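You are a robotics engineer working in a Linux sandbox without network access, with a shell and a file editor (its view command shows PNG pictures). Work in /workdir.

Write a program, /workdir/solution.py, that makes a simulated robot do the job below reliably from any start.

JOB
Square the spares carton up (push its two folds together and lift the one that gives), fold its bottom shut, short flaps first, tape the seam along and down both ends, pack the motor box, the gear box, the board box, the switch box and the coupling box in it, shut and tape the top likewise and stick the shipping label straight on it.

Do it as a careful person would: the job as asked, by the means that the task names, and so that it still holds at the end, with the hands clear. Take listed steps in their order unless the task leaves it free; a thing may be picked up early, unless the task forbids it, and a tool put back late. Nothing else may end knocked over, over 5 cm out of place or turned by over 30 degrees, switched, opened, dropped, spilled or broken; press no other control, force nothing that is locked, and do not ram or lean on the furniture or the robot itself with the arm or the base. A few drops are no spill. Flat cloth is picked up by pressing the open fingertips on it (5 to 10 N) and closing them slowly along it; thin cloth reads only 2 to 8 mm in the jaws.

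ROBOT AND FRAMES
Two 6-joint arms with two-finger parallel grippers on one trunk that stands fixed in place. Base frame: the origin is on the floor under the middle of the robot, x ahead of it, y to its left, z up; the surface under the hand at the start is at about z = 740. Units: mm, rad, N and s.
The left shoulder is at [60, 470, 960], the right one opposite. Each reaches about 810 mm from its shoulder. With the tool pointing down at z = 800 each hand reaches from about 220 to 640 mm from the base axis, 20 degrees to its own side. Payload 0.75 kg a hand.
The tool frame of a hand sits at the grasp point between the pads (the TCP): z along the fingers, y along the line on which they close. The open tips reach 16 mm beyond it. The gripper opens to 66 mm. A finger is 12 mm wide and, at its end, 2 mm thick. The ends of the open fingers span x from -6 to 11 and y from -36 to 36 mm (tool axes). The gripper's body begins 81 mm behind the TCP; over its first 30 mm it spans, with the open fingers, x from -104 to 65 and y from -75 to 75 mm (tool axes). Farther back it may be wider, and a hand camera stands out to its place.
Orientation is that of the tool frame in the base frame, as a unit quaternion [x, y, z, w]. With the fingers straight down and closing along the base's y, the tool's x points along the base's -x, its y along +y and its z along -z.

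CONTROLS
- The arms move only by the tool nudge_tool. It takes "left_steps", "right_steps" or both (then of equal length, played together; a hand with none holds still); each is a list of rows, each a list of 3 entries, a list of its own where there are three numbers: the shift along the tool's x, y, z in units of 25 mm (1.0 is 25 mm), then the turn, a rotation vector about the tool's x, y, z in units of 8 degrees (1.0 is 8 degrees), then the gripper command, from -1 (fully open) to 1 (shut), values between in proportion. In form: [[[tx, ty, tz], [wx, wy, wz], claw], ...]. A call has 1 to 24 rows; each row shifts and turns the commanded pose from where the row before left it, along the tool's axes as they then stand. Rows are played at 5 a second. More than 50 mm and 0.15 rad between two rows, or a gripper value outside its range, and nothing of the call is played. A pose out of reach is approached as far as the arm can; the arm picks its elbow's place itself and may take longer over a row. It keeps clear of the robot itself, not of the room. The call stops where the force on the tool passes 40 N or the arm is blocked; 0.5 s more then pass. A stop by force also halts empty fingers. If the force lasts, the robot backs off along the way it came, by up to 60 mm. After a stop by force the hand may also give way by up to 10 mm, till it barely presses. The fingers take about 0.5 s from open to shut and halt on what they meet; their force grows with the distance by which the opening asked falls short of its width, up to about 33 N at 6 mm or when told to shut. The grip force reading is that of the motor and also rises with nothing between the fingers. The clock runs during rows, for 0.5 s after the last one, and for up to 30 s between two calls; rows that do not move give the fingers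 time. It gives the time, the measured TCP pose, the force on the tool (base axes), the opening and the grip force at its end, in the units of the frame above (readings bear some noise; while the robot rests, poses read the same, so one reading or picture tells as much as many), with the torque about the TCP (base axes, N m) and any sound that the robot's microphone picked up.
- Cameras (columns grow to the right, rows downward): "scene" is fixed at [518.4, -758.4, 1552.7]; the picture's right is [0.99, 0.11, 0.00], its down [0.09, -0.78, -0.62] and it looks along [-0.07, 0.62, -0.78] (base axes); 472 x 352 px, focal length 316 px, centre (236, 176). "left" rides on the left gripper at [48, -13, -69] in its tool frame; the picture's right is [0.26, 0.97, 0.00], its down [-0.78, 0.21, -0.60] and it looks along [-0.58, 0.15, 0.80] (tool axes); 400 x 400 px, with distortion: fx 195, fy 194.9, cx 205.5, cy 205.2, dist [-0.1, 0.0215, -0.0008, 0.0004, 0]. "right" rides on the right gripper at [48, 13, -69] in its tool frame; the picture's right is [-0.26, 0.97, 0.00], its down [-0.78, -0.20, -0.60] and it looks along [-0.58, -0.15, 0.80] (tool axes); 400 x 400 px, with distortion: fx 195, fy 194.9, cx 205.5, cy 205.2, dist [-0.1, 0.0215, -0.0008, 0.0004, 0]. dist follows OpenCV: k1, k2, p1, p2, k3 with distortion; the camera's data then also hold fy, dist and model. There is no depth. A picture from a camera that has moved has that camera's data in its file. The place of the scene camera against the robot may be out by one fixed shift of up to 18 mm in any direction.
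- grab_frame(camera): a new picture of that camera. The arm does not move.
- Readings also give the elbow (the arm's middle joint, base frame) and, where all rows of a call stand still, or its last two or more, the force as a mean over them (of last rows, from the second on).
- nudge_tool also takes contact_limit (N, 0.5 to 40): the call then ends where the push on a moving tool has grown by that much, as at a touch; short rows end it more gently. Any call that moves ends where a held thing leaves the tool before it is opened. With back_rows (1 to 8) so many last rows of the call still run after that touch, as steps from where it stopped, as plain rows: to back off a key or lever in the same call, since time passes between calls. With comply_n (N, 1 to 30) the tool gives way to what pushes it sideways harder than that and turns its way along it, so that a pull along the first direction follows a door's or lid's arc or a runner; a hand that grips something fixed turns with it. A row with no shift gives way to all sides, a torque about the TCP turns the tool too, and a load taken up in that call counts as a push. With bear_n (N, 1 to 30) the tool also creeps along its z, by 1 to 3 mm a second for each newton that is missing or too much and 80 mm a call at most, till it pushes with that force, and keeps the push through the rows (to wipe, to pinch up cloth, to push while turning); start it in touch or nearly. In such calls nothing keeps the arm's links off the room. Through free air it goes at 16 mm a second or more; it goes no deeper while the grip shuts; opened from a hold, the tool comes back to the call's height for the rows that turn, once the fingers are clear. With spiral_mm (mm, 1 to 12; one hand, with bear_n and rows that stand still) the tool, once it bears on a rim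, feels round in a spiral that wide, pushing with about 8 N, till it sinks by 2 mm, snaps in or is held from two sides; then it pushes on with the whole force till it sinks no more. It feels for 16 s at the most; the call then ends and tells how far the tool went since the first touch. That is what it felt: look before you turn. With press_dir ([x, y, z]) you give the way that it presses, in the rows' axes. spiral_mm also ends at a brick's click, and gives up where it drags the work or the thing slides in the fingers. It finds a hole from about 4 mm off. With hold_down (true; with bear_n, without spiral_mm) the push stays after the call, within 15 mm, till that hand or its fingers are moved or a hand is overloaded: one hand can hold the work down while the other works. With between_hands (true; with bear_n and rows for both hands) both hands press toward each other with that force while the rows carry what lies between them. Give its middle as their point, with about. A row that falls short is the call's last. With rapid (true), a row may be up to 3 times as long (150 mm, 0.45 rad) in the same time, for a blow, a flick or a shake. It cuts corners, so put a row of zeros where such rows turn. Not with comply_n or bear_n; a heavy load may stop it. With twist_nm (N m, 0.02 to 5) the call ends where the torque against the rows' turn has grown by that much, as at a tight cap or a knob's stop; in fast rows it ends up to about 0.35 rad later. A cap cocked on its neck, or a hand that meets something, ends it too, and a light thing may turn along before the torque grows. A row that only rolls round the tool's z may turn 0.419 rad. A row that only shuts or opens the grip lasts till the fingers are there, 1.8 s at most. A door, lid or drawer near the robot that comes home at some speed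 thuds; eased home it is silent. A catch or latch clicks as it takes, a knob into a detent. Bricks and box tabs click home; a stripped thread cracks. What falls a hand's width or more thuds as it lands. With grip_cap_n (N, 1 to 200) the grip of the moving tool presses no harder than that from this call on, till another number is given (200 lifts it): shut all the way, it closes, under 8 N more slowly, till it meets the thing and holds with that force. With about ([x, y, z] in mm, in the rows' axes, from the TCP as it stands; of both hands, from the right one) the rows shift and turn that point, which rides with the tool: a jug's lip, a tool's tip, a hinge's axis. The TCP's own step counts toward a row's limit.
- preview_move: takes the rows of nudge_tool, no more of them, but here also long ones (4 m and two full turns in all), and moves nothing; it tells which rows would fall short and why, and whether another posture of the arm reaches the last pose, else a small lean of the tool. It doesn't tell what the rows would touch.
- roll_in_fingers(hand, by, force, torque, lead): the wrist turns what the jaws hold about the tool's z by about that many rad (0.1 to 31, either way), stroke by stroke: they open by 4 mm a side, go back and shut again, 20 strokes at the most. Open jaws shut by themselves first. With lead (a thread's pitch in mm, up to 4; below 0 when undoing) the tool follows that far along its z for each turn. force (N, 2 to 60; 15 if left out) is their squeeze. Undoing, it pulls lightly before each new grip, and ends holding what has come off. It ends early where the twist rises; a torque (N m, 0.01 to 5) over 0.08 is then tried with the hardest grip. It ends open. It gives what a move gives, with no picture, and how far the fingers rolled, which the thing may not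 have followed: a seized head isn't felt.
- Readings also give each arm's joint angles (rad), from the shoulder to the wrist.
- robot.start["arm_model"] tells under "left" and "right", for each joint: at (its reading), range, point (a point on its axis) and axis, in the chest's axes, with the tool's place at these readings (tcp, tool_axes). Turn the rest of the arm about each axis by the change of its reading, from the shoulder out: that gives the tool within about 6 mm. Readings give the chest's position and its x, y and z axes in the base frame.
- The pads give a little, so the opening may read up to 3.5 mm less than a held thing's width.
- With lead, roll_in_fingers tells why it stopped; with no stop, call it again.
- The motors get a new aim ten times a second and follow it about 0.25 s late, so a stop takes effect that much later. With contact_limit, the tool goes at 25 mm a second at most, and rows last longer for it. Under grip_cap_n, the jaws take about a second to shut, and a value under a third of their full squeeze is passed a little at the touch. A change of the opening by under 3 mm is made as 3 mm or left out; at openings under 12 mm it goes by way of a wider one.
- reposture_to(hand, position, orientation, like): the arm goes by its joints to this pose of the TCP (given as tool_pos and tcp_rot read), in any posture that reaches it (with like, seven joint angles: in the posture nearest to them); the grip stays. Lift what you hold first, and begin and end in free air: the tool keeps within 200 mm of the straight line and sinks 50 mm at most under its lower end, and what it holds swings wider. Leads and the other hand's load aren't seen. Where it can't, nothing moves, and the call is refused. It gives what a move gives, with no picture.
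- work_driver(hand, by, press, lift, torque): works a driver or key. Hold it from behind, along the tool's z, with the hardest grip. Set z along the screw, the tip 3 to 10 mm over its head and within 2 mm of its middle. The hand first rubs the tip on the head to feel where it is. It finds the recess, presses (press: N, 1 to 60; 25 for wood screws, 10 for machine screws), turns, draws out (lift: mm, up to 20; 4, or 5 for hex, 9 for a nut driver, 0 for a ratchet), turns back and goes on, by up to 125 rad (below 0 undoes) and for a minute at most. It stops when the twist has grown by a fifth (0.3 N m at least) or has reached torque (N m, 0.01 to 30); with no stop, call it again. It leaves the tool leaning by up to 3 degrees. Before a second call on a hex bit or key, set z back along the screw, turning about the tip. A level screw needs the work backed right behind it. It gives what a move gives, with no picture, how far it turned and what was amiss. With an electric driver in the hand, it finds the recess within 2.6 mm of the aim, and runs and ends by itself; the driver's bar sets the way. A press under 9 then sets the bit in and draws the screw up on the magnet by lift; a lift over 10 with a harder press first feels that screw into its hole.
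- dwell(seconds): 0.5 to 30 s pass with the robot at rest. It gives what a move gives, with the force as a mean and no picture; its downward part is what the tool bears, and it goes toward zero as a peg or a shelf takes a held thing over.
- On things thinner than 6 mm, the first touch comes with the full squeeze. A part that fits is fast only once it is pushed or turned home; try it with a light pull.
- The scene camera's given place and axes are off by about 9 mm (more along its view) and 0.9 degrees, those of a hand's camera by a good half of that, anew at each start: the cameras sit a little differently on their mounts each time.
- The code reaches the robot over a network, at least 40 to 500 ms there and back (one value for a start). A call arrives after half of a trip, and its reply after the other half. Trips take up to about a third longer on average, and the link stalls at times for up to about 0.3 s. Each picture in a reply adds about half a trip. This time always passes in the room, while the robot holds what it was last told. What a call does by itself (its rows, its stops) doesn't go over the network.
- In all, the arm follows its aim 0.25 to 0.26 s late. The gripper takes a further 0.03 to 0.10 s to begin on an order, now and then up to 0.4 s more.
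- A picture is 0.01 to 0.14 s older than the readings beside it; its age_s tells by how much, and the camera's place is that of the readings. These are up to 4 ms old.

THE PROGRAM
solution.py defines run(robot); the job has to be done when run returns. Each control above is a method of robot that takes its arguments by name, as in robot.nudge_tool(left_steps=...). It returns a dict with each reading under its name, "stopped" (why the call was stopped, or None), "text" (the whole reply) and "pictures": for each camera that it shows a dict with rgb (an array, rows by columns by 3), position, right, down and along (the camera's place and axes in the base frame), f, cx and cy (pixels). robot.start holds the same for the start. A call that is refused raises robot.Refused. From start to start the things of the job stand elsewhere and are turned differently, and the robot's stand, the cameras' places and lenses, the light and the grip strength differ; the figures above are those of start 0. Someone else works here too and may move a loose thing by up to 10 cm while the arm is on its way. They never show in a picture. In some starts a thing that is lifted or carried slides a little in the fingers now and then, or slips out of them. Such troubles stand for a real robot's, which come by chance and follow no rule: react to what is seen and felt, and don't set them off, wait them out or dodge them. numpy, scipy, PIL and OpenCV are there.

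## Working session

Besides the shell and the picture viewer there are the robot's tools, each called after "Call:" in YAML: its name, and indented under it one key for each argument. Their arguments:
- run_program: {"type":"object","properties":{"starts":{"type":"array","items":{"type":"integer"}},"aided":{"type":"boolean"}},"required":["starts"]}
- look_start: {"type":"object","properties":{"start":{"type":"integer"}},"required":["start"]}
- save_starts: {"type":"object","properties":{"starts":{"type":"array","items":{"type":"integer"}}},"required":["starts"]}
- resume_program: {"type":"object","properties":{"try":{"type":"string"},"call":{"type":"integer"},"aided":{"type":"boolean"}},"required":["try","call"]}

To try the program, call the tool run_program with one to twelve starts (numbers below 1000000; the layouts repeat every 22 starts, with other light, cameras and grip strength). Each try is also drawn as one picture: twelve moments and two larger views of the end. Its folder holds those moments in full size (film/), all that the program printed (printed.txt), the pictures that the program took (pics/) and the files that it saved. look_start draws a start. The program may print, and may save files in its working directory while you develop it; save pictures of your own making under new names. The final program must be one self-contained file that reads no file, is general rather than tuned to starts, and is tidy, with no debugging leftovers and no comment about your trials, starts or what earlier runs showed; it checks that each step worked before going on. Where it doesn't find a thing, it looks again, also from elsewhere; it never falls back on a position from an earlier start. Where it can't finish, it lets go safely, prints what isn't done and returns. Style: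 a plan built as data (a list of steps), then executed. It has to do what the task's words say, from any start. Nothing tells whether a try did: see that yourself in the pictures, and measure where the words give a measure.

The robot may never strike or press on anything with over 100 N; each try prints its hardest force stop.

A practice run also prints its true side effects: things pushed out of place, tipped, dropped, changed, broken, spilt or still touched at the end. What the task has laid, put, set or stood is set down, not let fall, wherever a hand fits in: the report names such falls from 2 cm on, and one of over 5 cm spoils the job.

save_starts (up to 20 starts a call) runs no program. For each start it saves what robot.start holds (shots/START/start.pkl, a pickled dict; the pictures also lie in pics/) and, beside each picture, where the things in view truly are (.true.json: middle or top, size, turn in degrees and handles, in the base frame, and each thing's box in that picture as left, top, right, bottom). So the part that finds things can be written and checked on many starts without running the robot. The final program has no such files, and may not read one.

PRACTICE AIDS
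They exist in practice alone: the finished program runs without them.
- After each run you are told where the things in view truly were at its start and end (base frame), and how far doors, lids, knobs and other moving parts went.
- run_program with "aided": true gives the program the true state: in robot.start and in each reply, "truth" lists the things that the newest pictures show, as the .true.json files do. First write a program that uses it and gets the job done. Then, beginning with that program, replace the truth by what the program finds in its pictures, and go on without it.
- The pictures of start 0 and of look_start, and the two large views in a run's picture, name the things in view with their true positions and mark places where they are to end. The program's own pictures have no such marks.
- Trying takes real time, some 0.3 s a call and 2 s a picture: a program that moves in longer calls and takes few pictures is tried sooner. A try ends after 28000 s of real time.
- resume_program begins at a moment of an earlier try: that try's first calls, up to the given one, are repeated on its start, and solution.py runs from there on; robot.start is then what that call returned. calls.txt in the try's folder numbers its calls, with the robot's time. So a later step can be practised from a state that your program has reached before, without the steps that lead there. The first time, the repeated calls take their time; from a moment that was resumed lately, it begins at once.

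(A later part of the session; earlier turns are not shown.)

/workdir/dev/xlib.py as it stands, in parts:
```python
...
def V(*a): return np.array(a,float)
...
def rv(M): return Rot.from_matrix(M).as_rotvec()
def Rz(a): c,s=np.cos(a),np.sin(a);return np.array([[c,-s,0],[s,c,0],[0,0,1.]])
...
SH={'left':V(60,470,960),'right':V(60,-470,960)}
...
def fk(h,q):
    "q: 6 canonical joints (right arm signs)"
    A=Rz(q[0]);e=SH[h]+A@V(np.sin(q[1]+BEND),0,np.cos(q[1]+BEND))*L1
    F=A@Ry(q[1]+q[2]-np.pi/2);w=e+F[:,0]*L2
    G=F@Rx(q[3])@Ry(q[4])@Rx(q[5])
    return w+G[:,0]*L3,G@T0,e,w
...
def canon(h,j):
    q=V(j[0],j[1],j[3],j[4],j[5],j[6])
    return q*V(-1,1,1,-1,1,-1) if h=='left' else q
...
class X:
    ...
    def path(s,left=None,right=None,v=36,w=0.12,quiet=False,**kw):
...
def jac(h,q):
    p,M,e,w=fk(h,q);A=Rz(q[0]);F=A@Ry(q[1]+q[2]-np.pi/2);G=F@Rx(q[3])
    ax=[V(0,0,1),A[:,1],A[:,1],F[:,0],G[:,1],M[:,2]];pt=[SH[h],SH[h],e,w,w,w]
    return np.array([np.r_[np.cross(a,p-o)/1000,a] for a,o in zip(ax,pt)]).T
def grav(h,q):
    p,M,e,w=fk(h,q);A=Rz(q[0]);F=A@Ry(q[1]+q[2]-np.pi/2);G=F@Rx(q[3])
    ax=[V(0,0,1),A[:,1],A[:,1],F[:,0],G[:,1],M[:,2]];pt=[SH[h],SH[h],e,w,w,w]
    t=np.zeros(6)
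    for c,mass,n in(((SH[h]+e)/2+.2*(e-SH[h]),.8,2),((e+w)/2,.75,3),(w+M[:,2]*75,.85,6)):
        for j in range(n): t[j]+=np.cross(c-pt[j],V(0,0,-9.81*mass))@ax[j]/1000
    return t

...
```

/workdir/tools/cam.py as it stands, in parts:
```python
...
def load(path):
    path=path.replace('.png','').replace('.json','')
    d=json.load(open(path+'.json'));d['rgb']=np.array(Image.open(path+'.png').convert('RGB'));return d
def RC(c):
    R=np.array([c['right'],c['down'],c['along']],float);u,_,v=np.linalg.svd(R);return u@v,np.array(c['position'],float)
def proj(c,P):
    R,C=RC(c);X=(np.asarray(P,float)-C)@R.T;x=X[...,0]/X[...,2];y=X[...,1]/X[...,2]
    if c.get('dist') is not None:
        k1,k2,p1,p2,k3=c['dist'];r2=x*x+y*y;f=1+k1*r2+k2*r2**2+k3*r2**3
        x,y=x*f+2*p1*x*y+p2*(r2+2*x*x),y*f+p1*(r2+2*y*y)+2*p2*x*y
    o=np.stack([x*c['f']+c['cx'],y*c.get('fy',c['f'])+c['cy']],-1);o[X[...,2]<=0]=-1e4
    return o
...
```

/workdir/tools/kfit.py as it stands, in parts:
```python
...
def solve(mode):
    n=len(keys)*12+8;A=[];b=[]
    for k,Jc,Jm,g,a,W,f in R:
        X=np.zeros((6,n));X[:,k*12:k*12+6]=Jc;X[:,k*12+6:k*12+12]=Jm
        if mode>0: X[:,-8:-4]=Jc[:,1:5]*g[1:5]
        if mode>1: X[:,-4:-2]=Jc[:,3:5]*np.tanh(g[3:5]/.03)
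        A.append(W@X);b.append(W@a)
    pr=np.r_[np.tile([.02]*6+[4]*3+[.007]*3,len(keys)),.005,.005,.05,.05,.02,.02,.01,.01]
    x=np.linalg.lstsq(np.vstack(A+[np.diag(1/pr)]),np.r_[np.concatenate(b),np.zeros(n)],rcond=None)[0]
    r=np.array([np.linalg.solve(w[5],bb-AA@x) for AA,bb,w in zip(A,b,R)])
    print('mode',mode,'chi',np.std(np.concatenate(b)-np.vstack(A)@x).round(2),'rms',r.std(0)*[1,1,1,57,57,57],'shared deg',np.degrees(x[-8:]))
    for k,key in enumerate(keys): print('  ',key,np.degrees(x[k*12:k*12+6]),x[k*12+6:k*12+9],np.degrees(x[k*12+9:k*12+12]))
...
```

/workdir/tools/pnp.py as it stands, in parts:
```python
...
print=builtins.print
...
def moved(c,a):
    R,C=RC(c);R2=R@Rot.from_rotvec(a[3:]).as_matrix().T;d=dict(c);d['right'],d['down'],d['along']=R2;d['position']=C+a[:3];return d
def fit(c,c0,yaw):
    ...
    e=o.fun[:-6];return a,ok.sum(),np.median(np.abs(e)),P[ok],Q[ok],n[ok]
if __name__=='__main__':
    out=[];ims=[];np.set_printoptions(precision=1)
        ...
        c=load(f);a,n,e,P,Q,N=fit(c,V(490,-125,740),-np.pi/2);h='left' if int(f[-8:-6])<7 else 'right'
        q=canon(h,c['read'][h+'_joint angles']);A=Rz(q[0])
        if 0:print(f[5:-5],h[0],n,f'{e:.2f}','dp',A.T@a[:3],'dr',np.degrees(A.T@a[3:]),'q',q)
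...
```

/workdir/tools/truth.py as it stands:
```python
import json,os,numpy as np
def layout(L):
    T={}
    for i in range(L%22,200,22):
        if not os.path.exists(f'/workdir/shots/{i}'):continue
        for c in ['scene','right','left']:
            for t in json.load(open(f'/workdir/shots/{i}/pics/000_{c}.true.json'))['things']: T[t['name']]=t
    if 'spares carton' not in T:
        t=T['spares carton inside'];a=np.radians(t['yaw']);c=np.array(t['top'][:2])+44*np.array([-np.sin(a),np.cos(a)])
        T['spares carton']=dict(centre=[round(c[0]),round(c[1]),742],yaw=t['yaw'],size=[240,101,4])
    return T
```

View /workdir/v/out.png

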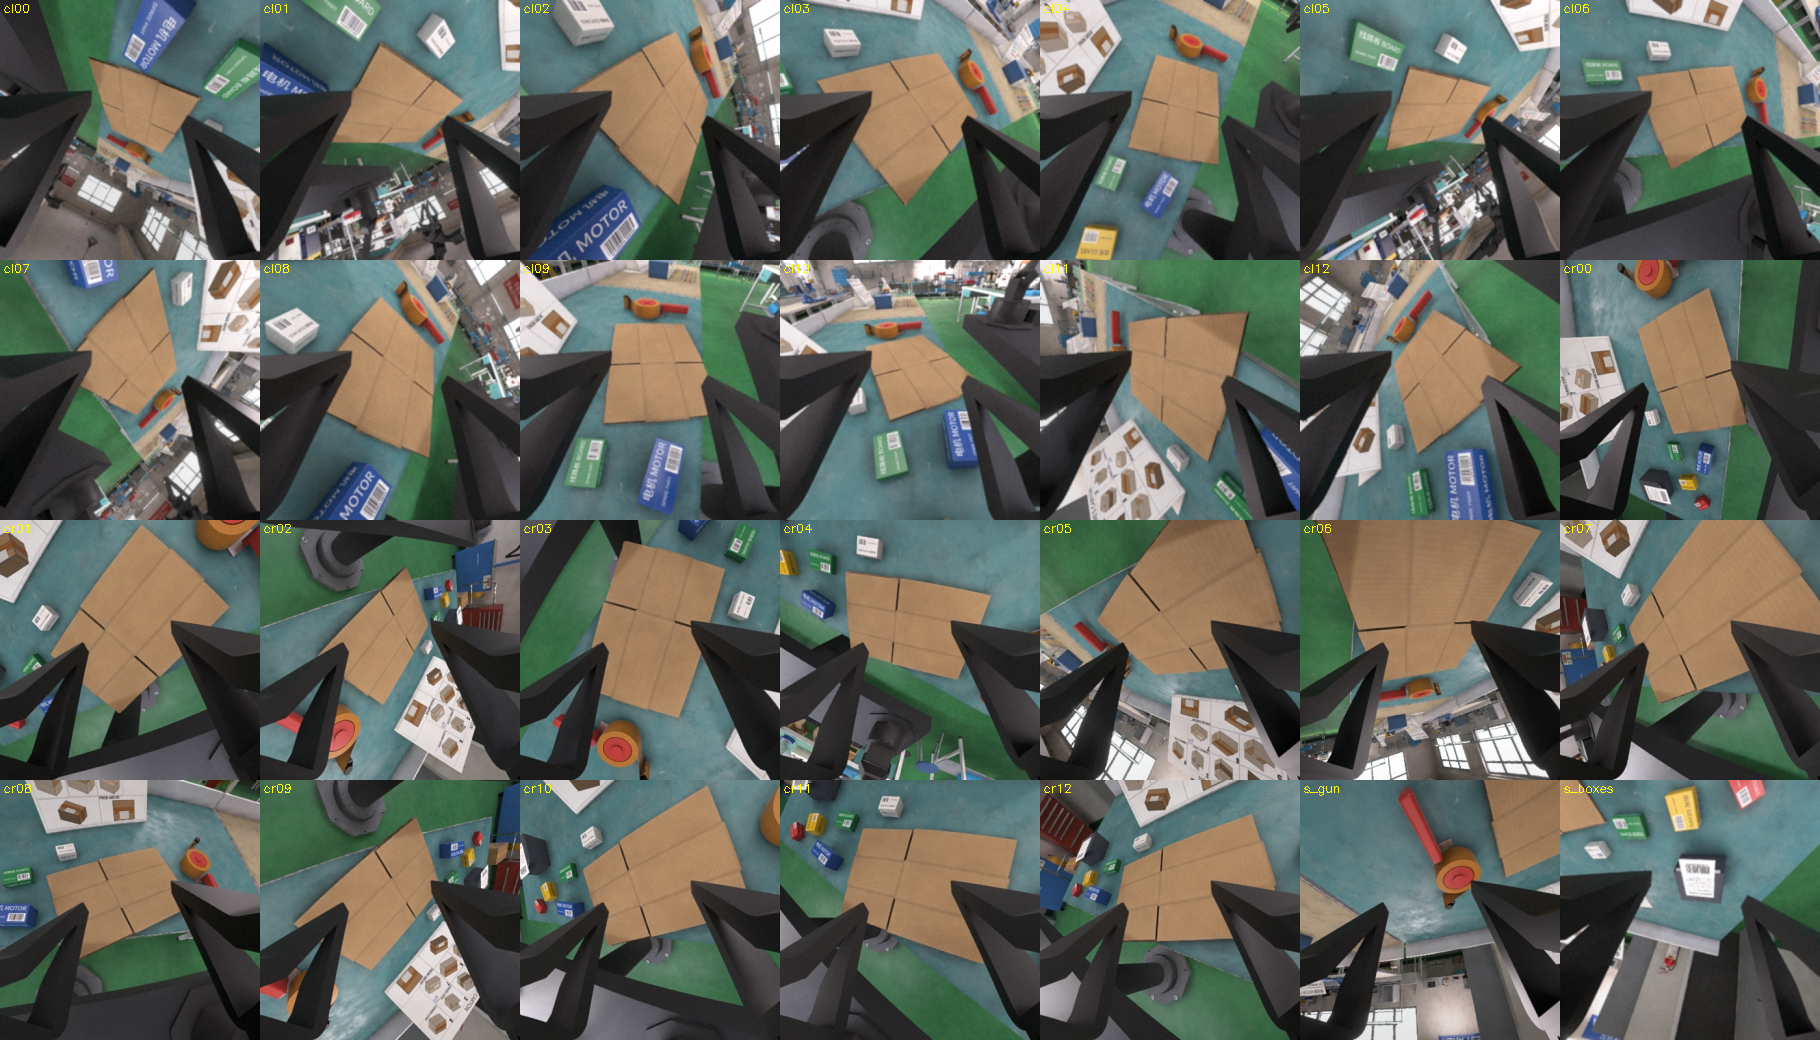

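```bash
cd /workdir; cat > tools/pnp2.py <<'E'
import sys;sys.path[:0]=['dev','tools']
from pnp import *
from truth import layout
out=[]
LOC={'spares carton':(0,0),'spares carton back wall':(170,0),'spares carton left wall':(-35,0),'spares carton right wall':(205,0)}
for d in sorted(glob.glob('runs/063_start*')):
    L=int(d.split('start')[1]);t=layout(L)['spares carton'];c0=V(*t['centre'][:2],740);yaw=np.radians(t['yaw'])
    for f in sorted(glob.glob(d+'/c[lr]??.json')):
        c=load(f);h='left' if f[-8]=='l' else 'right'
        try: a,n,e,P,Q,N=fit(c,c0,yaw)
        except Exception as ex: print(f,ex);continue
        out.append((f,h,{k:v for k,v in c.items() if k!='rgb'},a,P,Q,N,e,c0))
    print(d,' '.join(f'{len(o[4])}/{o[7]:.2f}' for o in out if o[0].startswith(d+'/')))
pickle.dump(out,open('v/pnp2.pkl','wb'))
E
time python3 tools/pnp2.py
cat > tools/kfit2.py <<'E'
import sys;sys.path[:0]=['dev','tools']
from pnp import *
np.set_printoptions(precision=2)
D=[d for d in pickle.load(open('v/pnp2.pkl','rb')) if len(d[4])>70 and d[7]<.3];print(len(D))
keys=sorted({(f.split('/')[1],h) for f,h,*_ in D});runs=sorted({k[0] for k in keys});R=[]
for f,h,c,a,P,Q,N,e,c0 in D:
    q=canon(h,c['read'][h+'_joint angles']);p,M,_,_=fk(h,q);J=jac(h,q);C=V(*c['position'])
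    e0=lambda a:((proj(moved(c,a),P)-Q)*N).sum(1)
    Jp=np.array([(e0(a+d)-e0(a))/d.max() for d in np.diag([.1]*3+[1e-4]*3)]).T
    cov=np.linalg.inv(Jp.T@Jp/.6**2)+np.diag([.4]*3+[.001]*3)**2;W=np.linalg.cholesky(np.linalg.inv(cov)).T
    Jc=J.copy();Jc[:3]=J[:3]*1000+np.cross(J[3:].T,C-p).T
    Jm=np.block([[M,np.zeros((3,3))],[np.zeros((3,3)),M]])
    Jw=np.zeros((6,3));Jw[0,0]=Jw[1,1]=1;Jw[:3,2]=np.cross([0,0,1],C-c0);Jw[5,2]=1
    R.append((keys.index((f.split('/')[1],h)),Jc,Jm,grav(h,q),a,W,f,Jw,runs.index(f.split('/')[1]),q,M,C,h))
def solve(mode,show=False):
    K=24;n=len(keys)*K+len(runs)*3+16;A=[];b=[]
    for k,Jc,Jm,g,a,W,f,Jw,r,q,M,C,h in R:
        X=np.zeros((6,n));X[:,k*K:k*K+6]=Jc;X[:,k*K+6:k*K+12]=Jm;o=len(keys)*K+r*3;X[:,o:o+3]=Jw
        if 'g' in mode: X[:,-16:-11]=Jc[:,1:6]*g[1:6]
        if 'b' in mode: X[:,-11:-6]=Jc[:,1:6]*np.tanh(g[1:6]/.03)
        if 'G' in mode: X[:,k*K+12:k*K+16]=Jc[:,1:5]*g[1:5]
        if 'B' in mode:
            X[:3,k*K+16:k*K+19]=np.eye(3);X[3:,k*K+19:k*K+22]=np.eye(3);X[:3,k*K+19:k*K+22]=np.cross(np.eye(3),C-SH[h]).T
        A.append(W@X);b.append(W@a)
    pr=np.r_[np.tile([.025]*6+[5]*3+[.008]*3+[.003,.003,.02,.02]+[3]*3+[.005]*3+[1,1],len(keys)),np.tile([.4,.4,.005],len(runs)),.005,.005,.05,.05,.05,[.02]*5,[1]*6]
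    w=np.ones(len(A))
    for it in range(4):
        x=np.linalg.lstsq(np.vstack([a*k for a,k in zip(A,w)]+[np.diag(1/pr)]),np.r_[np.concatenate([a*k for a,k in zip(b,w)]),np.zeros(n)],rcond=None)[0]
        chi=np.array([np.sqrt(np.mean((bb-AA@x)**2)) for AA,bb in zip(A,b)]);w=1/np.sqrt(1+(chi/np.median(chi)/2)**2)
    r=np.array([np.linalg.solve(w_[5],bb-AA@x) for AA,bb,w_ in zip(A,b,R)])
    print('mode',mode,'chi med',np.median(chi).round(2),'mad',1.48*np.median(np.abs(r),0)*[1,1,1,57,57,57],'shared deg',np.degrees(x[-16:-6]))
    if show:
        for k,key in enumerate(keys): print('  ',key[0][9:],key[1][0],np.degrees(x[k*K:k*K+6]),x[k*K+6:k*K+9],np.degrees(x[k*K+9:k*K+12]),np.degrees(x[k*K+12:k*K+16]) if 'G' in mode else '')
    return x,r
if __name__=='__main__':
    for m in('','g','b','gb','gbG','gbB'):solve(m,m=='gb')
E
python3 tools/kfit2.py
```

```text
runs/063_start0 118/0.11 138/0.30 115/0.16 122/0.11 158/0.19 152/0.22 127/0.12 139/0.10 137/0.12 140/0.13 118/0.12 141/0.13 139/0.12 141/0.12 120/0.10 132/0.14 106/0.10 153/0.08 129/0.07 96/0.08 105/0.07 122/0.15 133/0.09 121/0.07 133/0.09 121/0.12
runs/063_start10 152/0.16 144/0.22 159/0.16 142/0.09 161/0.06 161/0.20 161/0.12 142/0.21 168/0.11 161/0.12 148/0.15 156/0.12 169/0.19 130/0.12 136/0.09 124/0.14 112/0.09 144/0.10 124/0.14 115/0.08 116/0.15 162/0.28 135/0.08 147/0.15 98/0.09
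runs/063_start12 125/0.07 124/0.05 134/0.10 138/0.14 145/0.17 149/0.13 117/0.06 133/0.06 147/0.08 143/0.11 143/0.13 139/0.09 133/0.07 166/0.22 113/0.08 142/0.08 143/0.10 133/0.14 117/0.16 118/0.11 145/0.20 146/0.07 148/0.11 124/0.12 142/0.22 121/0.13
runs/063_start15 157/0.10 166/0.11 129/0.07 149/0.11 142/0.08 150/0.10 128/0.09 179/0.14 119/0.12 151/0.14 138/0.09 159/0.14 174/0.12 119/0.06 110/0.05 108/0.11 116/0.05 128/0.06 110/0.05 139/0.08 116/0.07 128/0.08 126/0.12 117/0.15 128/0.05 112/0.16
runs/063_start16 129/0.08 142/0.29 132/0.09 89/0.08 140/0.15 135/0.09 134/0.18 128/0.11 113/0.09 113/0.12 124/0.15 127/0.12 144/0.17 157/0.20 143/0.16 163/0.13 122/0.18 118/0.08 119/0.11 131/0.10 144/0.16 134/0.10 134/0.11 131/0.14 146/0.09 131/0.11
runs/063_start2 107/0.14 120/0.11 150/0.12 125/0.07 108/0.09 132/0.14 137/0.10 156/0.26 140/0.15 146/0.11 152/0.16 125/0.08 141/0.08 92/0.05 104/0.07 85/0.06 90/0.12 78/0.10 110/0.08 90/0.35 81/0.07 92/0.09 96/0.06 86/0.07 84/0.05 109/0.08
runs/063_start21 146/0.10 147/0.15 146/0.17 161/0.12 140/0.13 164/0.16 141/0.18 147/0.17 157/0.20 153/0.14 145/0.26 147/0.11 160/0.16 159/0.21 153/0.09 145/0.10 159/0.13 169/0.12 141/0.08 140/0.13 152/0.09 127/0.07 143/0.17 148/0.10
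runs/063_start5 141/0.12 165/0.10 144/0.08 166/0.11 148/0.18 137/0.08 145/0.10 143/0.08 138/0.13 153/0.09 169/0.15 145/0.23 136/0.20 139/0.09 138/0.12 136/0.09 126/0.08 114/0.06 104/0.06 154/0.10 135/0.14 124/0.07 109/0.11 137/0.11 123/0.07 134/0.09
203
mode  chi med 1.54 mad [2.56 1.78 1.55 0.26 0.24 0.21] shared deg [-0. -0. -0. -0. -0.  0. -0.  0. -0. -0.]
mode g chi med 1.56 mad [2.59 1.74 1.45 0.25 0.23 0.21] shared deg [-0.02  0.02 -0.02 -0.14  0.    0.   -0.    0.   -0.   -0.  ]
mode b chi med 1.55 mad [2.57 1.78 1.49 0.26 0.25 0.21] shared deg [ 0.    0.    0.    0.    0.   -0.26 -0.38  0.   -0.03  0.  ]
mode gb chi med 1.57 mad [2.61 1.72 1.49 0.26 0.24 0.21] shared deg [-0.02  0.01 -0.04 -0.08 -0.   -0.21 -0.45  0.01 -0.02  0.  ]
   0 l [-0.15  0.81  0.16  1.56  0.84  0.59] [-7.6  -1.35  8.12] [-0.22 -0.23  0.13] 
   0 r [ 0.32  0.4   0.39 -1.13 -0.92  0.99] [-0.64  3.76  2.63] [-0.29 -0.15  0.11] 
   10 l [-0.51  0.82 -0.07  0.88  0.18  0.1 ] [-8.64  2.4   9.45] [-0.5  -0.25  0.  ] 
   10 r [-0.8   0.82 -0.29  2.84  2.04  0.01] [ 0.76  0.43 -0.37] [0.83 0.15 0.04] 
   12 l [ 0.68  0.79 -0.17 -1.07  0.83 -2.5 ] [ 5.33 -2.46 -7.15] [ 0.14 -0.05 -0.29] 
   12 r [-0.08  0.77  0.25  0.27 -1.3  -3.56] [-4.91 -1.71  2.32] [ 0.17  0.05 -0.43] 
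   15 l [-0.17  1.1  -0.24  2.46  3.27 -0.59] [-4.68  1.08  2.45] [-0.36 -0.01 -0.03] 
   15 r [-0.82  0.43 -0.07  1.69  3.39  0.81] [-5.48 -5.2  14.94] [-0.28  0.09  0.15] 
   16 l [ 1.07  0.64 -0.18 -3.75 -0.79 -1.57] [-1.34 -0.57 -5.71] [-0.1  -0.13 -0.14] 
   16 r [ 0.45  0.52  0.26 -0.4  -1.08 -1.96] [ 0.43 -5.13  3.85] [-0.73 -0.41 -0.19] 
   2 l [-0.58  0.62 -0.32  1.22 -1.46  0.32] [-0.3  -2.1  -1.98] [ 0.01 -0.33 -0.01] 
   2 r [ 1.33  0.82 -0.3  -3.83  0.62 -0.36] [5.54 3.31 0.89] [ 0.27  0.09 -0.08] 
   21 l [-0.96  1.02 -0.15  3.09 -0.14 -1.6 ] [ 7.86 -3.9  -9.49] [-0.12 -0.25 -0.15] 
   21 r [ 1.08  0.78 -0.34 -3.65  1.14 -1.41] [ 2.54 -4.92  0.96] [-0.26  0.   -0.12] 
   5 l [-2.7   1.43 -0.42  7.35 -0.17  0.54] [-6.55 -0.56  1.22] [-0.02  0.52  0.03] 
   5 r [ 0.52  0.28  0.78 -2.08 -0.3   3.51] [ 4.55  0.76 -5.99] [-0.16  0.08  0.25] 
mode gbG chi med 1.45 mad [2.53 1.62 1.38 0.25 0.26 0.18] shared deg [-0.01 -0.02 -0.07 -0.01  0.   -0.11 -0.35  0.01 -0.03  0.  ]
mode gbB chi med 1.06 mad [2.12 0.97 0.92 0.13 0.2  0.17] shared deg [-0.    0.   -0.1  -0.03  0.   -0.17 -0.18  0.01 -0.01  0.  ]
real	0m7.158s
user	0m7.102s
sys	0m0.112s
```

```bash
cd /workdir; cat > tools/kfit3.py <<'E'
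import sys;sys.path[:0]=['dev','tools']
from pnp import *
np.set_printoptions(precision=2)
D=[d for d in pickle.load(open('v/pnp2.pkl','rb')) if len(d[4])>70 and d[7]<.3]
G={}
for f,h,c,a,P,Q,N,e,c0 in D:
    q=canon(h,c['read'][h+'_joint angles']);p,M,_,_=fk(h,q)
    e0=lambda a:((proj(moved(c,a),P)-Q)*N).sum(1)
    Jp=np.array([(e0(a+d)-e0(a))/d.max() for d in np.diag([.1]*3+[1e-4]*3)]).T
    cov=np.linalg.inv(Jp.T@Jp/.6**2)+np.diag([.3]*3+[.0007]*3)**2;W=np.linalg.cholesky(np.linalg.inv(cov)).T
    R0,C0=RC(c);R1,C1=RC(moved(c,a));pr=V(*c['read'][h+'_tool_pos']);Mr=Rot.from_quat(c['read'][h+'_tcp_rot']).as_matrix()
    G.setdefault((f.split('/')[1][9:],h),[]).append(dict(q=q,W=W,R=R1.T,C=C1,c0=c0,g=grav(h,q),mp=Mr.T@(C0-pr),mR=Mr.T@R0.T,fkerr=np.r_[M.T@(pr-p),np.degrees(rv(M.T@Mr))]))
E_=lambda v:Rot.from_rotvec(v).as_matrix()
def model(h,o,x,mode):
    q=o['q']+x[:6]
    if 'g' in mode: q=q+x[15:21]*o['g']
    if 's' in mode: q=q+x[27:33]*(o['q']-V(0,0,1.5,0,0,0))
    if 'b' in mode: q=q+x[33:39]*np.tanh(o['g']/.03)
    p,M=fk(h,q)[:2];C=p+M@(o['mp']+x[6:9]);R=M@E_(x[9:12])@o['mR']
    if 'B' in mode: B=E_(x[24:27]);C=SH[h]+B@(C-SH[h])+x[21:24];R=B@R
    B=Rz(x[14]);C=o['c0']+B@(C-o['c0'])+V(x[12],x[13],0);R=B@R
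    return np.r_[C-o['C'],rv(R@o['R'].T)]
PR=np.r_[.02,.02,.02,.06,.04,.04,[6]*3,[.008]*3,.4,.4,.006,1,.003,.003,.02,.02,.1,[4]*3,[.006]*3,[.01]*6,[.005]*6]
def solve(key,mode):
    h=key[1];O=G[key]
    o=least_squares(lambda x:np.r_[np.concatenate([o['W']@model(h,o,x*PR,mode) for o in O]),x],np.zeros(len(PR)))
    return o.x*PR,np.array([model(h,k,o.x*PR,mode) for k in O]),2*o.cost/len(O)/6
if __name__=='__main__':
    print('fk err',np.abs(np.array([o['fkerr'] for O in G.values() for o in O])).mean(0))
    for k in list(G)[:6]: print(k,np.mean([o['mp'] for o in G[k]],0),np.std([o['mp'] for o in G[k]],0))
    for mode in('','g','B','s','b'):
        S={k:solve(k,mode) for k in G};r=np.vstack([s[1] for s in S.values()])
        print(mode,'cost',np.median([s[2] for s in S.values()]).round(2),'mad',1.48*np.median(np.abs(r),0)*[1,1,1,57,57,57])
        if mode in('','B'):
            for k,s in S.items():x=s[0];print('  ',k[0],k[1][0],np.degrees(x[:6]).round(1),x[6:9].round(1),np.degrees(x[9:12]).round(1),x[12:14].round(1),np.degrees(x[14]).round(1),*((x[21:24].round(1),np.degrees(x[24:27]).round(1)) if mode else ()),round(s[2],1))
E
time python3 tools/kfit3.py
```

```text
fk err [0.34 0.34 0.29 0.05 0.07 0.07]
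('0', 'left') [ 47.44 -12.64 -68.6 ] [0.45 0.31 0.15]
('0', 'right') [ 47.95  12.43 -69.18] [0.82 1.24 0.52]
('10', 'left') [ 47.5  -12.72 -69.91] [0.62 0.79 0.27]
('10', 'right') [ 47.56  12.53 -70.49] [0.78 0.69 0.36]
('12', 'left') [ 47.65 -12.27 -69.25] [0.49 0.58 0.28]
('12', 'right') [ 48.04  12.93 -69.27] [0.84 0.91 0.49]
 cost 5.05 mad [2.73 1.52 1.49 0.25 0.25 0.22]
   0 l [-0.2  0.1  0.1  1.5  0.9  0.8] [-8.2 -0.9  9.4] [-0.2 -0.3  0. ] [-0.2  0.5] -0.2 4.3
   0 r [ 0.4 -0.1  0.1 -1.1 -0.9  1.1] [-0.6  4.   3.3] [-0.3 -0.2  0.1] [-1.4 -0.7] -0.4 5.1
   10 l [-0.3  0.  -0.2  1.   0.2 -0.3] [-9.1  3.2 13.4] [-0.3 -0.5 -0. ] [-0.3  0.6] -0.4 5.7
   10 r [-1.1  0.  -0.3  2.8  2.1  0.4] [ 0.9 -0.3  0.2] [0.7 0.  0.1] [3.8 1.1] 1.0 9.3
   12 l [ 0.5  0.4 -0.6 -1.1  0.8 -2.6] [ 5.7 -2.  -7.7] [ 0.1 -0.1 -0.1] [-0.5  1.2] -0.8 3.0
   12 r [-0.   0.4 -0.2  0.3 -1.3 -3.6] [-4.5 -1.9  2.9] [ 0.1 -0.1 -0.3] [-3.7 -0.6] -0.9 8.1
   15 l [ 0.4  0.3 -0.2  2.4  3.3 -1. ] [-5.3  1.6  4.3] [-0.2 -0.2  0. ] [ 1.5 -2.9] -0.6 5.0
   15 r [-1.4 -0.2 -0.1  1.6  3.3  1.3] [-5.4 -6.  15.1] [-0.5 -0.   0.1] [3.  3.3] 1.3 8.2
   16 l [ 1.   0.4 -0.8 -3.6 -0.8 -2. ] [-0.5 -0.8 -6. ] [ 0.1 -0.3 -0. ] [-0.2  0.4] -0.2 7.8
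   16 r [ 0.5  0.2 -0.1 -0.4 -1.1 -1.8] [ 0.7 -5.2  3.7] [-0.8 -0.5 -0.2] [-1.2 -0.8] 0.0 7.6
   2 l [-0.7 -0.  -0.5  1.3 -1.4  0.3] [-1.  -2.2 -0.8] [-0.1 -0.4 -0. ] [-1.   1.8] 0.6 4.2
   2 r [ 1.6  0.5 -0.6 -3.8  0.6 -0.4] [5.9 3.4 0.8] [ 0.2  0.  -0.1] [-0.9 -0.5] 0.1 3.6
   21 l [-0.9  0.4 -0.3  3.1 -0.1 -1.7] [ 8.  -4.1 -9.7] [-0.2 -0.3 -0.1] [ 0.2 -0.3] 0.3 4.2
   21 r [ 1.2  0.2 -0.5 -3.7  1.1 -1.7] [ 2.7 -4.6  1.9] [-0.1 -0.  -0. ] [0.5 0.2] -0.1 8.1
   5 l [-2.6  0.8 -0.5  7.4 -0.2  0.5] [-5.6 -0.5  1.5] [-0.   0.5  0. ] [ 0.6 -1.2] 0.6 3.3
   5 r [ 0.5 -0.4  0.7 -2.1 -0.3  3.4] [ 4.2  0.5 -6.4] [ 0.   0.2 -0. ] [2.9 1.7] 0.1 3.8
g cost 4.63 mad [2.62 1.58 1.45 0.21 0.25 0.2 ]
B cost 4.02 mad [2.34 1.02 1.16 0.16 0.22 0.21]
   0 l [-0.3  0.3 -0.2  1.5  0.9  0.7] [-8.7 -0.6 11.2] [-0.2 -0.3  0. ] [-0.  0.] -0.2 [-0.4  3.4  1.8] [ 0.1 -0.1 -0. ] 4.2
   0 r [ 0.4  0.3 -0.1 -1.1 -0.9  1.4] [-1.2  3.8  4.1] [-0.4 -0.2  0.1] [-0. -0.] -0.0 [-4.1 -0.9 -0.5] [-0.1 -0.4  0. ] 3.8
   10 l [-0.2 -0.5  0.2  1.1  0.2  0.1] [-9.3  3.2 13.4] [-0.5 -0.4 -0. ] [ 0. -0.] -0.1 [ 1.1 -0.2 -2.5] [-0.2  0.4 -0. ] 5.4
   10 r [-0.6  0.1 -0.1  2.6  2.1  0.1] [ 1.1 -0.2 -1.5] [0.8 0.  0. ] [ 0.1 -0. ] 0.2 [ 8.  -1.7  0.2] [ 0.1 -0.  -0.1] 6.6
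   12 l [ 0.4 -0.3  0.1 -1.   0.8 -2.2] [ 4.8 -1.7 -4.5] [-0.  -0.1 -0.1] [0. 0.] -0.4 [ 2.5  3.7 -4.4] [-0.4  0.4  0. ] 2.1
   12 r [-0.4  0.2 -0.3  0.3 -1.3 -3.3] [-4.5 -2.3  4.9] [-0.  -0.1 -0.2] [-0.1  0. ] -0.2 [-6.1  2.4  2.4] [-0.1  0.4 -0. ] 5.6
   15 l [-0.1  0.2  0.1  2.4  3.3 -1.2] [-4.3  1.3  0.9] [-0.1 -0.2 -0. ] [ 0.1 -0. ] -0.3 [ 6.6 -4.3 -2.8] [ 0.  -0.5 -0. ] 2.6
   15 r [-0.8 -0.2  0.   1.6  3.3  0.9] [-5.3 -5.5 14. ] [-0.2  0.1  0. ] [0.1 0. ] 0.3 [9.7 2.2 2.3] [-0.   0.4 -0.1] 5.1
   16 l [ 1.   0.3 -0.5 -3.5 -0.8 -1.2] [-0.5 -0.1 -5.2] [-0.1 -0.3 -0.1] [-0.  0.] 0.2 [-1.   0.3 -4.8] [-0.7  0.3  0.1] 6.0
   16 r [ 0.3 -0.5  0.1 -0.4 -1.1 -2. ] [ 0.5 -5.   4.1] [-0.7 -0.4 -0.1] [-0.  0.] -0.0 [-0.8  0.1  0.5] [-0.   0.6  0. ] 5.9
   2 l [-0.2 -0.2 -0.6  1.3 -1.4  0.8] [-0.8 -1.7  1.5] [-0.2 -0.4  0. ] [-0.1  0. ] 0.5 [-6.2  1.9 -1.5] [-0.1  0.5 -0. ] 2.7
   2 r [ 1.5 -0.2 -0.3 -3.7  0.6 -0.2] [6.  4.1 0.7] [ 0.3  0.  -0.1] [ 0. -0.] 0.2 [ 0.4 -0.2  0.9] [-0.3  0.4  0.1] 1.6
   21 l [-0.8 -0.2  0.3  3.1 -0.2 -1.7] [  8.8  -4.4 -12.2] [-0.2 -0.3 -0.1] [ 0. -0.] 0.2 [ 0.4 -4.7 -4.6] [-0.1 -0.1 -0.1] 3.9
   21 r [ 1.3 -0.7 -0.2 -3.6  1.1 -1.2] [ 3.7 -4.4  1.5] [-0.4 -0.2 -0.1] [0. 0.] 0.1 [ 2.4  0.5 -0.3] [-0.5  0.5  0.1] 4.1
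   5 l [-2.   0.3  0.   7.4 -0.2  0.6] [-4.3 -0.9 -1.8] [-0.1  0.5  0. ] [-0.  -0.1] 0.3 [-1.5 -7.6 -2.7] [ 0.   0.2 -0.2] 2.7
   5 r [ 0.7  0.2  0.6 -2.1 -0.2  3.7] [ 4.1  0.7 -5.9] [-0.   0.1  0.1] [0. 0.] 0.1 [2.8 0.6 0.6] [-0.2 -0.5  0.1] 1.0
s cost 4.28 mad [2.93 1.56 1.36 0.25 0.29 0.23]
b cost 4.99 mad [2.63 1.64 1.49 0.23 0.25 0.21]
real	0m17.916s
user	0m18.084s
sys	0m0.028s
```

```bash
cd /workdir; cat > /tmp/a.py <<'E'
import sys;sys.path[:0]=['dev','tools']
from kfit3 import *
np.set_printoptions(precision=1)
for k in [('10','right'),('12','right'),('16','left'),('0','left')]:
    x,r,c=solve(k,'B');print(k)
    for o,e in zip(G[k],r):
        sd=np.sqrt(np.diag(np.linalg.inv(o['W'].T@o['W'])))*[1,1,1,57,57,57]
        print(o['q'],'e',e*[1,1,1,57,57,57],'cam',o['R'].T@e[:3],'sd',sd,'w',o['W']@e,o['mp'])
E
python3 /tmp/a.py
```

```text
('10', 'right')
[-0.4  0.1  2.   0.5  1.3 -0.6] e [ 1.4 -0.7 -1.   0.1  0.2  0.4] cam [-0.7  1.   1.3] sd [0.6 0.6 0.5 0.1 0.1 0.1] w [ 1.4  0.6 -3.8  1.2  1.5  5.8] [ 48.4  11.2 -69.6]
[-1.   0.2  1.9  0.6  1.8 -0.8] e [-3.7  8.2 -1.  -0.4 -0.4 -0.5] cam [ 1.4 -8.7  2.3] sd [1.  2.5 1.7 0.2 0.2 0.1] w [-1.9  0.8 -0.2  1.1 -1.8 -5.7] [ 48.7  12.4 -70.7]
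[-0.8  0.   1.8  0.7  1.8  0.3] e [-3.6  1.5  1.2 -0.3 -0.4  0.2] cam [-3.  -2.1 -1.8] sd [1.6 1.3 1.1 0.2 0.2 0.1] w [-1.9 -0.7  2.9 -3.5 -2.4  1.4] [ 47.9  11.7 -70.6]
[-0.9 -0.2  2.2  1.   1.4  0.9] e [ 2.   1.   0.5 -0.2  0.1  0.2] cam [ 0.8 -2.1  0.3] sd [1.2 1.4 1.2 0.2 0.2 0.1] w [ 2.4 -0.3 -1.6 -0.4  0.8  2.8] [ 46.8  12.2 -70.4]
[-0.6 -0.8  2.6  0.9  0.9  1.5] e [-5.2  3.8 -0.1 -0.5 -0.5 -0.2] cam [-5.3  3.5 -0.7] sd [1.  1.1 0.8 0.1 0.2 0.1] w [-4.9 -0.9  2.4 -3.9 -3.6 -2.6] [ 46.7  12.5 -70.7]
[-0.6  0.6  1.1  0.7  1.6  2.4] e [ 0.4 -7.8  0.7  0.4 -0.1 -0.2] cam [ 5.   2.1 -5.6] sd [1.2 2.4 1.1 0.2 0.2 0.1] w [ 4.1 -2.1  3.   1.7 -0.4 -2.8] [ 46.4  12.9 -70.5]
[-0.8 -0.1  2.1  0.5  1.2 -2.7] e [-3.6  8.1  1.6 -0.4 -0.1 -0.4] cam [5.2 5.7 4.8] sd [1.1 2.6 1.3 0.2 0.2 0.1] w [-5.2  1.4  1.7 -0.7 -0.7 -5.2] [ 48.2  13.7 -70. ]
[-0.8  0.3  2.1 -2.1 -1.4 -2.7] e [ 1.7  0.7  0.3 -0.   0.3  0.4] cam [ 1.1 -1.5  0.4] sd [0.7 0.6 0.6 0.1 0.1 0.1] w [-0.   1.6 -0.9  1.9  1.6  5.3] [ 47.3  12.1 -71.1]
[-0.8 -0.7  2.5 -2.2 -1.3 -2.5] e [-3.2  4.2 -0.8 -0.4 -0.3 -0.4] cam [-5.  -1.9 -0.8] sd [0.9 1.1 0.7 0.1 0.1 0.1] w [-1.9  0.6 -0.4 -2.3 -2.3 -5.3] [ 47.5  12.2 -70.7]
[-0.3 -0.5  2.8 -1.8 -0.4 -2.1] e [ 2.2  0.7  0.5 -0.1  0.1  0.1] cam [ 0.1 -2.3  0.1] sd [0.6 0.9 0.5 0.1 0.1 0.1] w [ 4.5  1.1  0.5 -0.9  1.2  1.1] [ 47.4  12.9 -70.5]
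[ 1.3 -0.4  2.8 -1.2  1.2 -1.5] e [-1.5 -0.9 -1.9  0.  -0.2 -0.1] cam [0.3 2.2 1.4] sd [0.7 0.8 0.9 0.1 0.1 0.1] w [-2.  -2.4 -2.1  0.3 -1.3 -0.9] [ 46.7  13.6 -70.6]
[-0.3 -0.4  2.7 -2.6 -0.7  1.8] e [ 2.9 -1.4 -0.1  0.2  0.1  0.2] cam [-2.2  1.1  2.1] sd [0.6 0.6 0.4 0.1 0.1 0.1] w [ 4.9  0.  -0.6  2.5  1.2  2.1] [ 48.6  13.  -70.3]
('12', 'right')
[-0.2 -0.5  2.2 -0.   0.8 -2.2] e [-4.2  2.5 -1.5 -0.  -0.5 -0.4] cam [3.6 3.4 1.2] sd [0.9 1.  0.9 0.1 0.2 0.1] w [-1.5  1.6  2.3  0.5 -2.2 -6. ] [ 48.3  11.5 -68.4]
[ 0.2  0.6  1.2 -0.3  1.5 -2.3] e [ 1.7 -0.3 -1.7 -0.1  0.3  0.1] cam [-1.5 -1.8  0.7] sd [1.2 0.8 0.7 0.1 0.2 0.1] w [ 0.2 -2.7 -2.5  0.5  0.7  1.8] [ 49.2  12.7 -69.6]
[ 0.5  0.5  1.2 -0.7  1.7 -1.8] e [ 1.4 -0.2 -0.8 -0.   0.1  0.1] cam [-1.3 -0.7  0.6] sd [1.4 1.1 0.6 0.2 0.2 0.1] w [ 2.2 -1.2 -1.7  0.3  0.8  1.2] [ 49.2  12.7 -68.8]
[ 0.8  0.1  1.8 -0.9  1.5 -1.8] e [-1.3 -1.5  1.4  0.2 -0.1  0.1] cam [ 2.3 -0.1 -0.9] sd [2.6 1.7 0.7 0.2 0.3 0.1] w [ 0.2 -0.7  2.7  0.3  0.2  1.6] [ 48.6  12.7 -68.4]
[ 0.4  0.4  1.3 -0.4  1.9 -0.5] e [-1.3 -2.  -0.5  0.4 -0.1  0.3] cam [-0.6 -2.3  0.2] sd [2.2 1.5 0.6 0.2 0.3 0.1] w [-0.1  1.  -2.2  3.1 -0.   3.8] [ 47.3  11.4 -69.4]
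[-1.   0.7  1.5  0.6  1.9 -1.3] e [ 5.3  1.1 -1.2  0.1  0.1  0.6] cam [-0.7  2.9  4.7] sd [1.  2.3 2.1 0.1 0.2 0.1] w [ 4.8  3.2 -1.2 -1.9  0.7  4.2] [ 47.1  11.7 -69.5]
[-0.5  0.6  1.3  0.8  1.6  1.1] e [ 0.4 -0.8 -0.7  0.1  0.1  0.2] cam [0.7 0.8 0.5] sd [0.9 0.8 0.5 0.1 0.1 0.1] w [-0.8 -1.2 -1.9  1.4 -0.   2.2] [ 47.8  13.7 -69.9]
[-0.5 -0.   2.7  1.9  0.8  0.2] e [-2.3  0.1 -0.2  0.1 -0.2 -0.1] cam [-1.1  1.9 -0.7] sd [0.5 0.5 0.6 0.1 0.1 0.1] w [-4.8  0.   1.8 -0.2 -1.9 -1.6] [ 48.1  13.8 -69.6]
[ 0.7 -0.1  2.   2.4 -1.  -0. ] e [ 1.7  1.3 -0.  -0.1  0.2  0. ] cam [ 0.2 -2.  -0.7] sd [1.8 1.3 0.7 0.2 0.3 0.1] w [ 0.3  1.1 -0.4 -0.1  1.   0.1] [ 48.   13.9 -68.9]
[ 0.4  0.3  1.4  2.8 -1.2 -0.3] e [ 2.5  0.3 -0.5 -0.1  0.2 -0.1] cam [ 0.9 -2.3 -0.5] sd [0.8 0.7 0.6 0.1 0.1 0.1] w [ 2.9 -0.9  0.2 -0.5  1.9 -1.1] [ 48.1  14.  -69.2]
[-0.3 -0.   2.1 -2.7 -0.7 -0.4] e [ 2.1 -0.1  0.2 -0.   0.3  0.3] cam [-0.6 -2.  -0.4] sd [0.8 0.7 0.5 0.1 0.1 0.1] w [ 0.5 -0.4 -0.6 -0.1  1.4  3.7] [ 49.   12.9 -69.5]
[-0.3 -0.4  2.5 -2.2 -0.6 -2.4] e [-6.3  2.1 -4.5  0.2 -1.1 -0.6] cam [-7.9  1.   0.7] sd [0.8 0.8 0.8 0.1 0.2 0.1] w [-2.   4.5  1.  -0.1 -5.7 -9.7] [ 47.5  13.7 -69.4]
[-0.2  0.1  1.7 -2.7 -1.3 -2.6] e [ 0.2 -0.6 -0.2 -0.1  0.   0.2] cam [-0.1  0.5  0.4] sd [1.2 0.8 0.6 0.1 0.2 0.1] w [-0.3 -2.4 -0.8 -1.1 -1.   2.8] [ 46.2  13.4 -69.9]
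('16', 'left')
[-1.   0.5  1.4 -0.3  0.8  0.2] e [ 0.2  0.1 -4.2 -0.5 -0.1  0.1] cam [ 1.7 -3.4  1.9] sd [0.7 0.7 1.4 0.2 0.1 0.1] w [ 1.1 -2.2 -0.6 -3.4 -0.6  0.9] [ 48.1 -12.2 -69.4]
[-0.9  0.4  1.8 -2.   0.5  0.2] e [ 4.1  4.   0.8 -0.2  0.4 -0.6] cam [-3.5  4.6 -0. ] sd [0.8 0.7 1.2 0.1 0.1 0.1] w [ 0.1  3.  -0.1 -0.1  2.2 -6.7] [ 47.  -12.1 -69.8]
[-0.7  0.4  1.7 -1.7  0.6 -0.6] e [ 0.2  0.3  0.3 -0.1 -0.   0.1] cam [-0.3  0.  -0.4] sd [1.8 0.7 1.4 0.2 0.2 0.1] w [ 1.3  0.3  1.2 -0.6  0.2  0.6] [ 47.1 -12.3 -69.9]
[-0.6  0.6  1.7 -1.8  0.4 -2.3] e [ 4.7 -0.2 -2.  -0.1  0.6 -0.1] cam [-0.5 -5.1  0.1] sd [1.5 0.5 0.8 0.1 0.2 0.1] w [ 2.1  0.6 -2.6 -1.2  3.3 -1.1] [ 47.9 -13.6 -69.6]
[-0.8  0.3  1.7 -1.2  0.4 -1.7] e [-4.8  0.1 -0.5  0.1 -0.5  0.3] cam [3.9 2.8 0. ] sd [2.2 1.1 2.  0.2 0.3 0.1] w [ 1.1  2.9 -0.3  2.  -1.   3.2] [ 47.3 -12.7 -70.1]
[-0.8  0.7  1.  -0.9  0.7 -1.4] e [ 1.8 -0.2  1.2  0.1  0.2 -0.1] cam [-2.  -0.5 -0.7] sd [1.6 0.8 0.9 0.1 0.2 0.1] w [ 0.   0.1  1.3  0.3  0.9 -0.8] [ 47.4 -12.3 -69.9]
[-1.2  0.6  1.1 -2.3 -1.  -1.6] e [12.9 13.4  3.9 -1.4  1.7 -1.3] cam [ -7.  -15.9  -7.8] sd [1.7 1.4 1.3 0.2 0.3 0.1] w [  1.6   0.5   0.4  -0.9  -0.6 -12.9] [ 47.3 -13.8 -69.5]
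[-1.1  0.9  1.  -2.5 -0.4 -0.7] e [-1.2 -1.2  0.9  0.  -0.   0.1] cam [ 1.8  0.2 -0.6] sd [0.6 0.4 0.5 0.1 0.1 0.1] w [-2.8 -2.4  2.3  0.4 -0.2  1.7] [ 46.8 -12.6 -69.5]
[-0.6  0.5  2.1 -2.3  1.1 -0.1] e [-0.8 -0.9  0.2  0.   0.2  0.2] cam [ 1.1 -0.5  0.3] sd [1.8 0.7 1.6 0.1 0.2 0.1] w [-0.3 -1.6 -1.  -0.7  1.7  1.3] [ 47.3 -12.3 -70.5]
[-0.7  0.5  1.9  0.9 -0.3  1. ] e [ 1.8 -2.6 -0.8 -0.1 -0.  -0.1] cam [ 1.  -1.7  2.6] sd [1.4 0.6 1.  0.1 0.2 0.1] w [ 3.5 -5.4 -0.9 -0.5 -0.5 -0.6] [ 48.2 -13.4 -69.8]
[-0.8  0.2  1.9  1.  -0.3  2.3] e [-6.4 -0.7 -1.2  0.1 -0.5  0.2] cam [5.1 4.1 0.6] sd [1.9 0.9 2.3 0.2 0.2 0.1] w [-3.9  1.  -0.5  1.9 -1.8  1.7] [ 46.7 -12.8 -69.9]
[-1.2  0.9  0.9  0.7  0.8  1.4] e [-2.7 -0.1 -1.3  0.1 -0.3  0.3] cam [-1.5  2.5  0.9] sd [0.9 0.5 0.6 0.1 0.2 0.1] w [-1.2  2.7 -1.9  0.3 -1.   4.2] [ 47.5 -13.9 -69.1]
[-0.7  0.7  0.8  2.7 -1.4 -2.7] e [-6.6  0.2 -4.5 -0.4 -0.6  0.4] cam [-2.9 -7.4  0.7] sd [1.6 0.6 1.8 0.2 0.2 0.1] w [-2.1  0.5 -0.1 -0.4 -1.4  4.1] [ 48.6 -12.3 -69.1]
('0', 'left')
[-0.7  0.7  1.2 -0.8  1.1  0.9] e [ 2.  -0.1  0.5 -0.1 -0.  -0.3] cam [1.4 1.5 0.1] sd [1.6 0.6 1.3 0.1 0.2 0.1] w [ 0.  -1.9  2.7 -0.6 -1.5 -2.4] [ 46.5 -11.8 -68.6]
[-0.9  0.8  1.4  0.9 -0.3  1.7] e [ 4.2 -0.4 -2.  -0.2  0.  -0.5] cam [-2.9 -3.7  0.7] sd [0.6 0.4 0.8 0.1 0.1 0.1] w [ 5.1 -0.5 -0.1 -0.6 -0.2 -7.1] [ 47.9 -12.6 -68.7]
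[-1.2  0.7  1.3  1.4  0.4  1.1] e [-0.8 -0.   0.6  0.1  0.   0.1] cam [ 0.6  0.6 -0.5] sd [0.9 0.6 0.6 0.1 0.1 0.1] w [-0.9  0.8  0.6  0.2  0.8  1.6] [ 47.8 -12.5 -68.7]
[-0.9  0.5  1.4  2.2 -0.4  1. ] e [ 2.7  1.3  1.1 -0.   0.2 -0.3] cam [-2.7 -0.8 -1.5] sd [1.4 0.8 1.1 0.1 0.2 0.1] w [-0.1  2.5  2.1  0.8  0.  -3.6] [ 47.5 -12.7 -68.7]
[-0.7  0.7  1.1  2.6 -0.8 -0.9] e [-3.1  1.3  1.   0.2 -0.   0.5] cam [-2.   2.9 -0.5] sd [0.7 0.5 1.4 0.1 0.1 0.1] w [-1.6  2.  -2.2  3.5  1.   6. ] [ 48.  -12.5 -68.7]
[-1.2  0.5  1.2 -2.5 -0.8 -1.5] e [ 2.3  1.8  0.3 -0.2  0.2 -0.3] cam [-1.4 -2.3 -1.1] sd [1.9 1.3 1.2 0.2 0.2 0.1] w [-0.1 -0.   2.6 -0.  -0.3 -2.2] [ 47.8 -12.6 -68.3]
[-1.3  0.7  1.2 -2.5 -0.9 -2.7] e [-0.7 -1.8  0.5  0.1  0.1  0.1] cam [0.  1.7 1. ] sd [1.2 0.7 0.8 0.1 0.2 0.1] w [-0.2 -3.2 -0.1  0.1  0.8  1. ] [ 47.3 -12.6 -68.7]
[-0.9  0.8  1.3 -2.1  0.4 -1.4] e [-0.4  0.3 -1.6 -0.1 -0.   0.1] cam [-0.9  1.   1. ] sd [0.7 0.4 0.7 0.1 0.1 0.1] w [-0.3  0.5 -2.4 -1.   0.2  1.2] [ 47.4 -12.9 -68.3]
[-0.9  0.6  1.6 -2.1  0.5 -0.7] e [ 0.8  0.7  1.  -0.   0.1 -0. ] cam [-0.8 -0.2 -1.1] sd [1.1 0.5 0.9 0.1 0.1 0.1] w [-0.1  1.2  2.4  0.1  1.  -0.3] [ 46.9 -13.  -68.9]
[-0.6  0.7  1.5 -1.9  1.1 -0.6] e [-3.8 -0.7  0.1 -0.1 -0.2  0.4] cam [ 3.7 -0.9  0.5] sd [1.1 0.5 1.5 0.1 0.2 0.1] w [-2.6 -2.3 -0.1 -1.5 -1.   4.2] [ 47.1 -13.  -68.5]
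[-1.1  0.7  1.4 -1.3  0.4 -0.1] e [-0.7 -0.1 -2.4 -0.  -0.1  0.1] cam [ 2.  -1.   1.1] sd [0.9 0.6 0.7 0.1 0.1 0.1] w [ 0.1  0.9 -4.3 -0.8 -0.7  0.9] [ 47.2 -12.5 -68.6]
[-1.1  0.6  1.7 -2.6  0.5  0.6] e [-1.7 -1.3 -1.7  0.  -0.3  0.1] cam [ 2.3 -1.3  0.8] sd [1.  0.8 0.8 0.1 0.1 0.1] w [ 0.1 -0.8 -1.6 -0.1 -2.2  0.9] [ 47.9 -12.9 -68.7]
```

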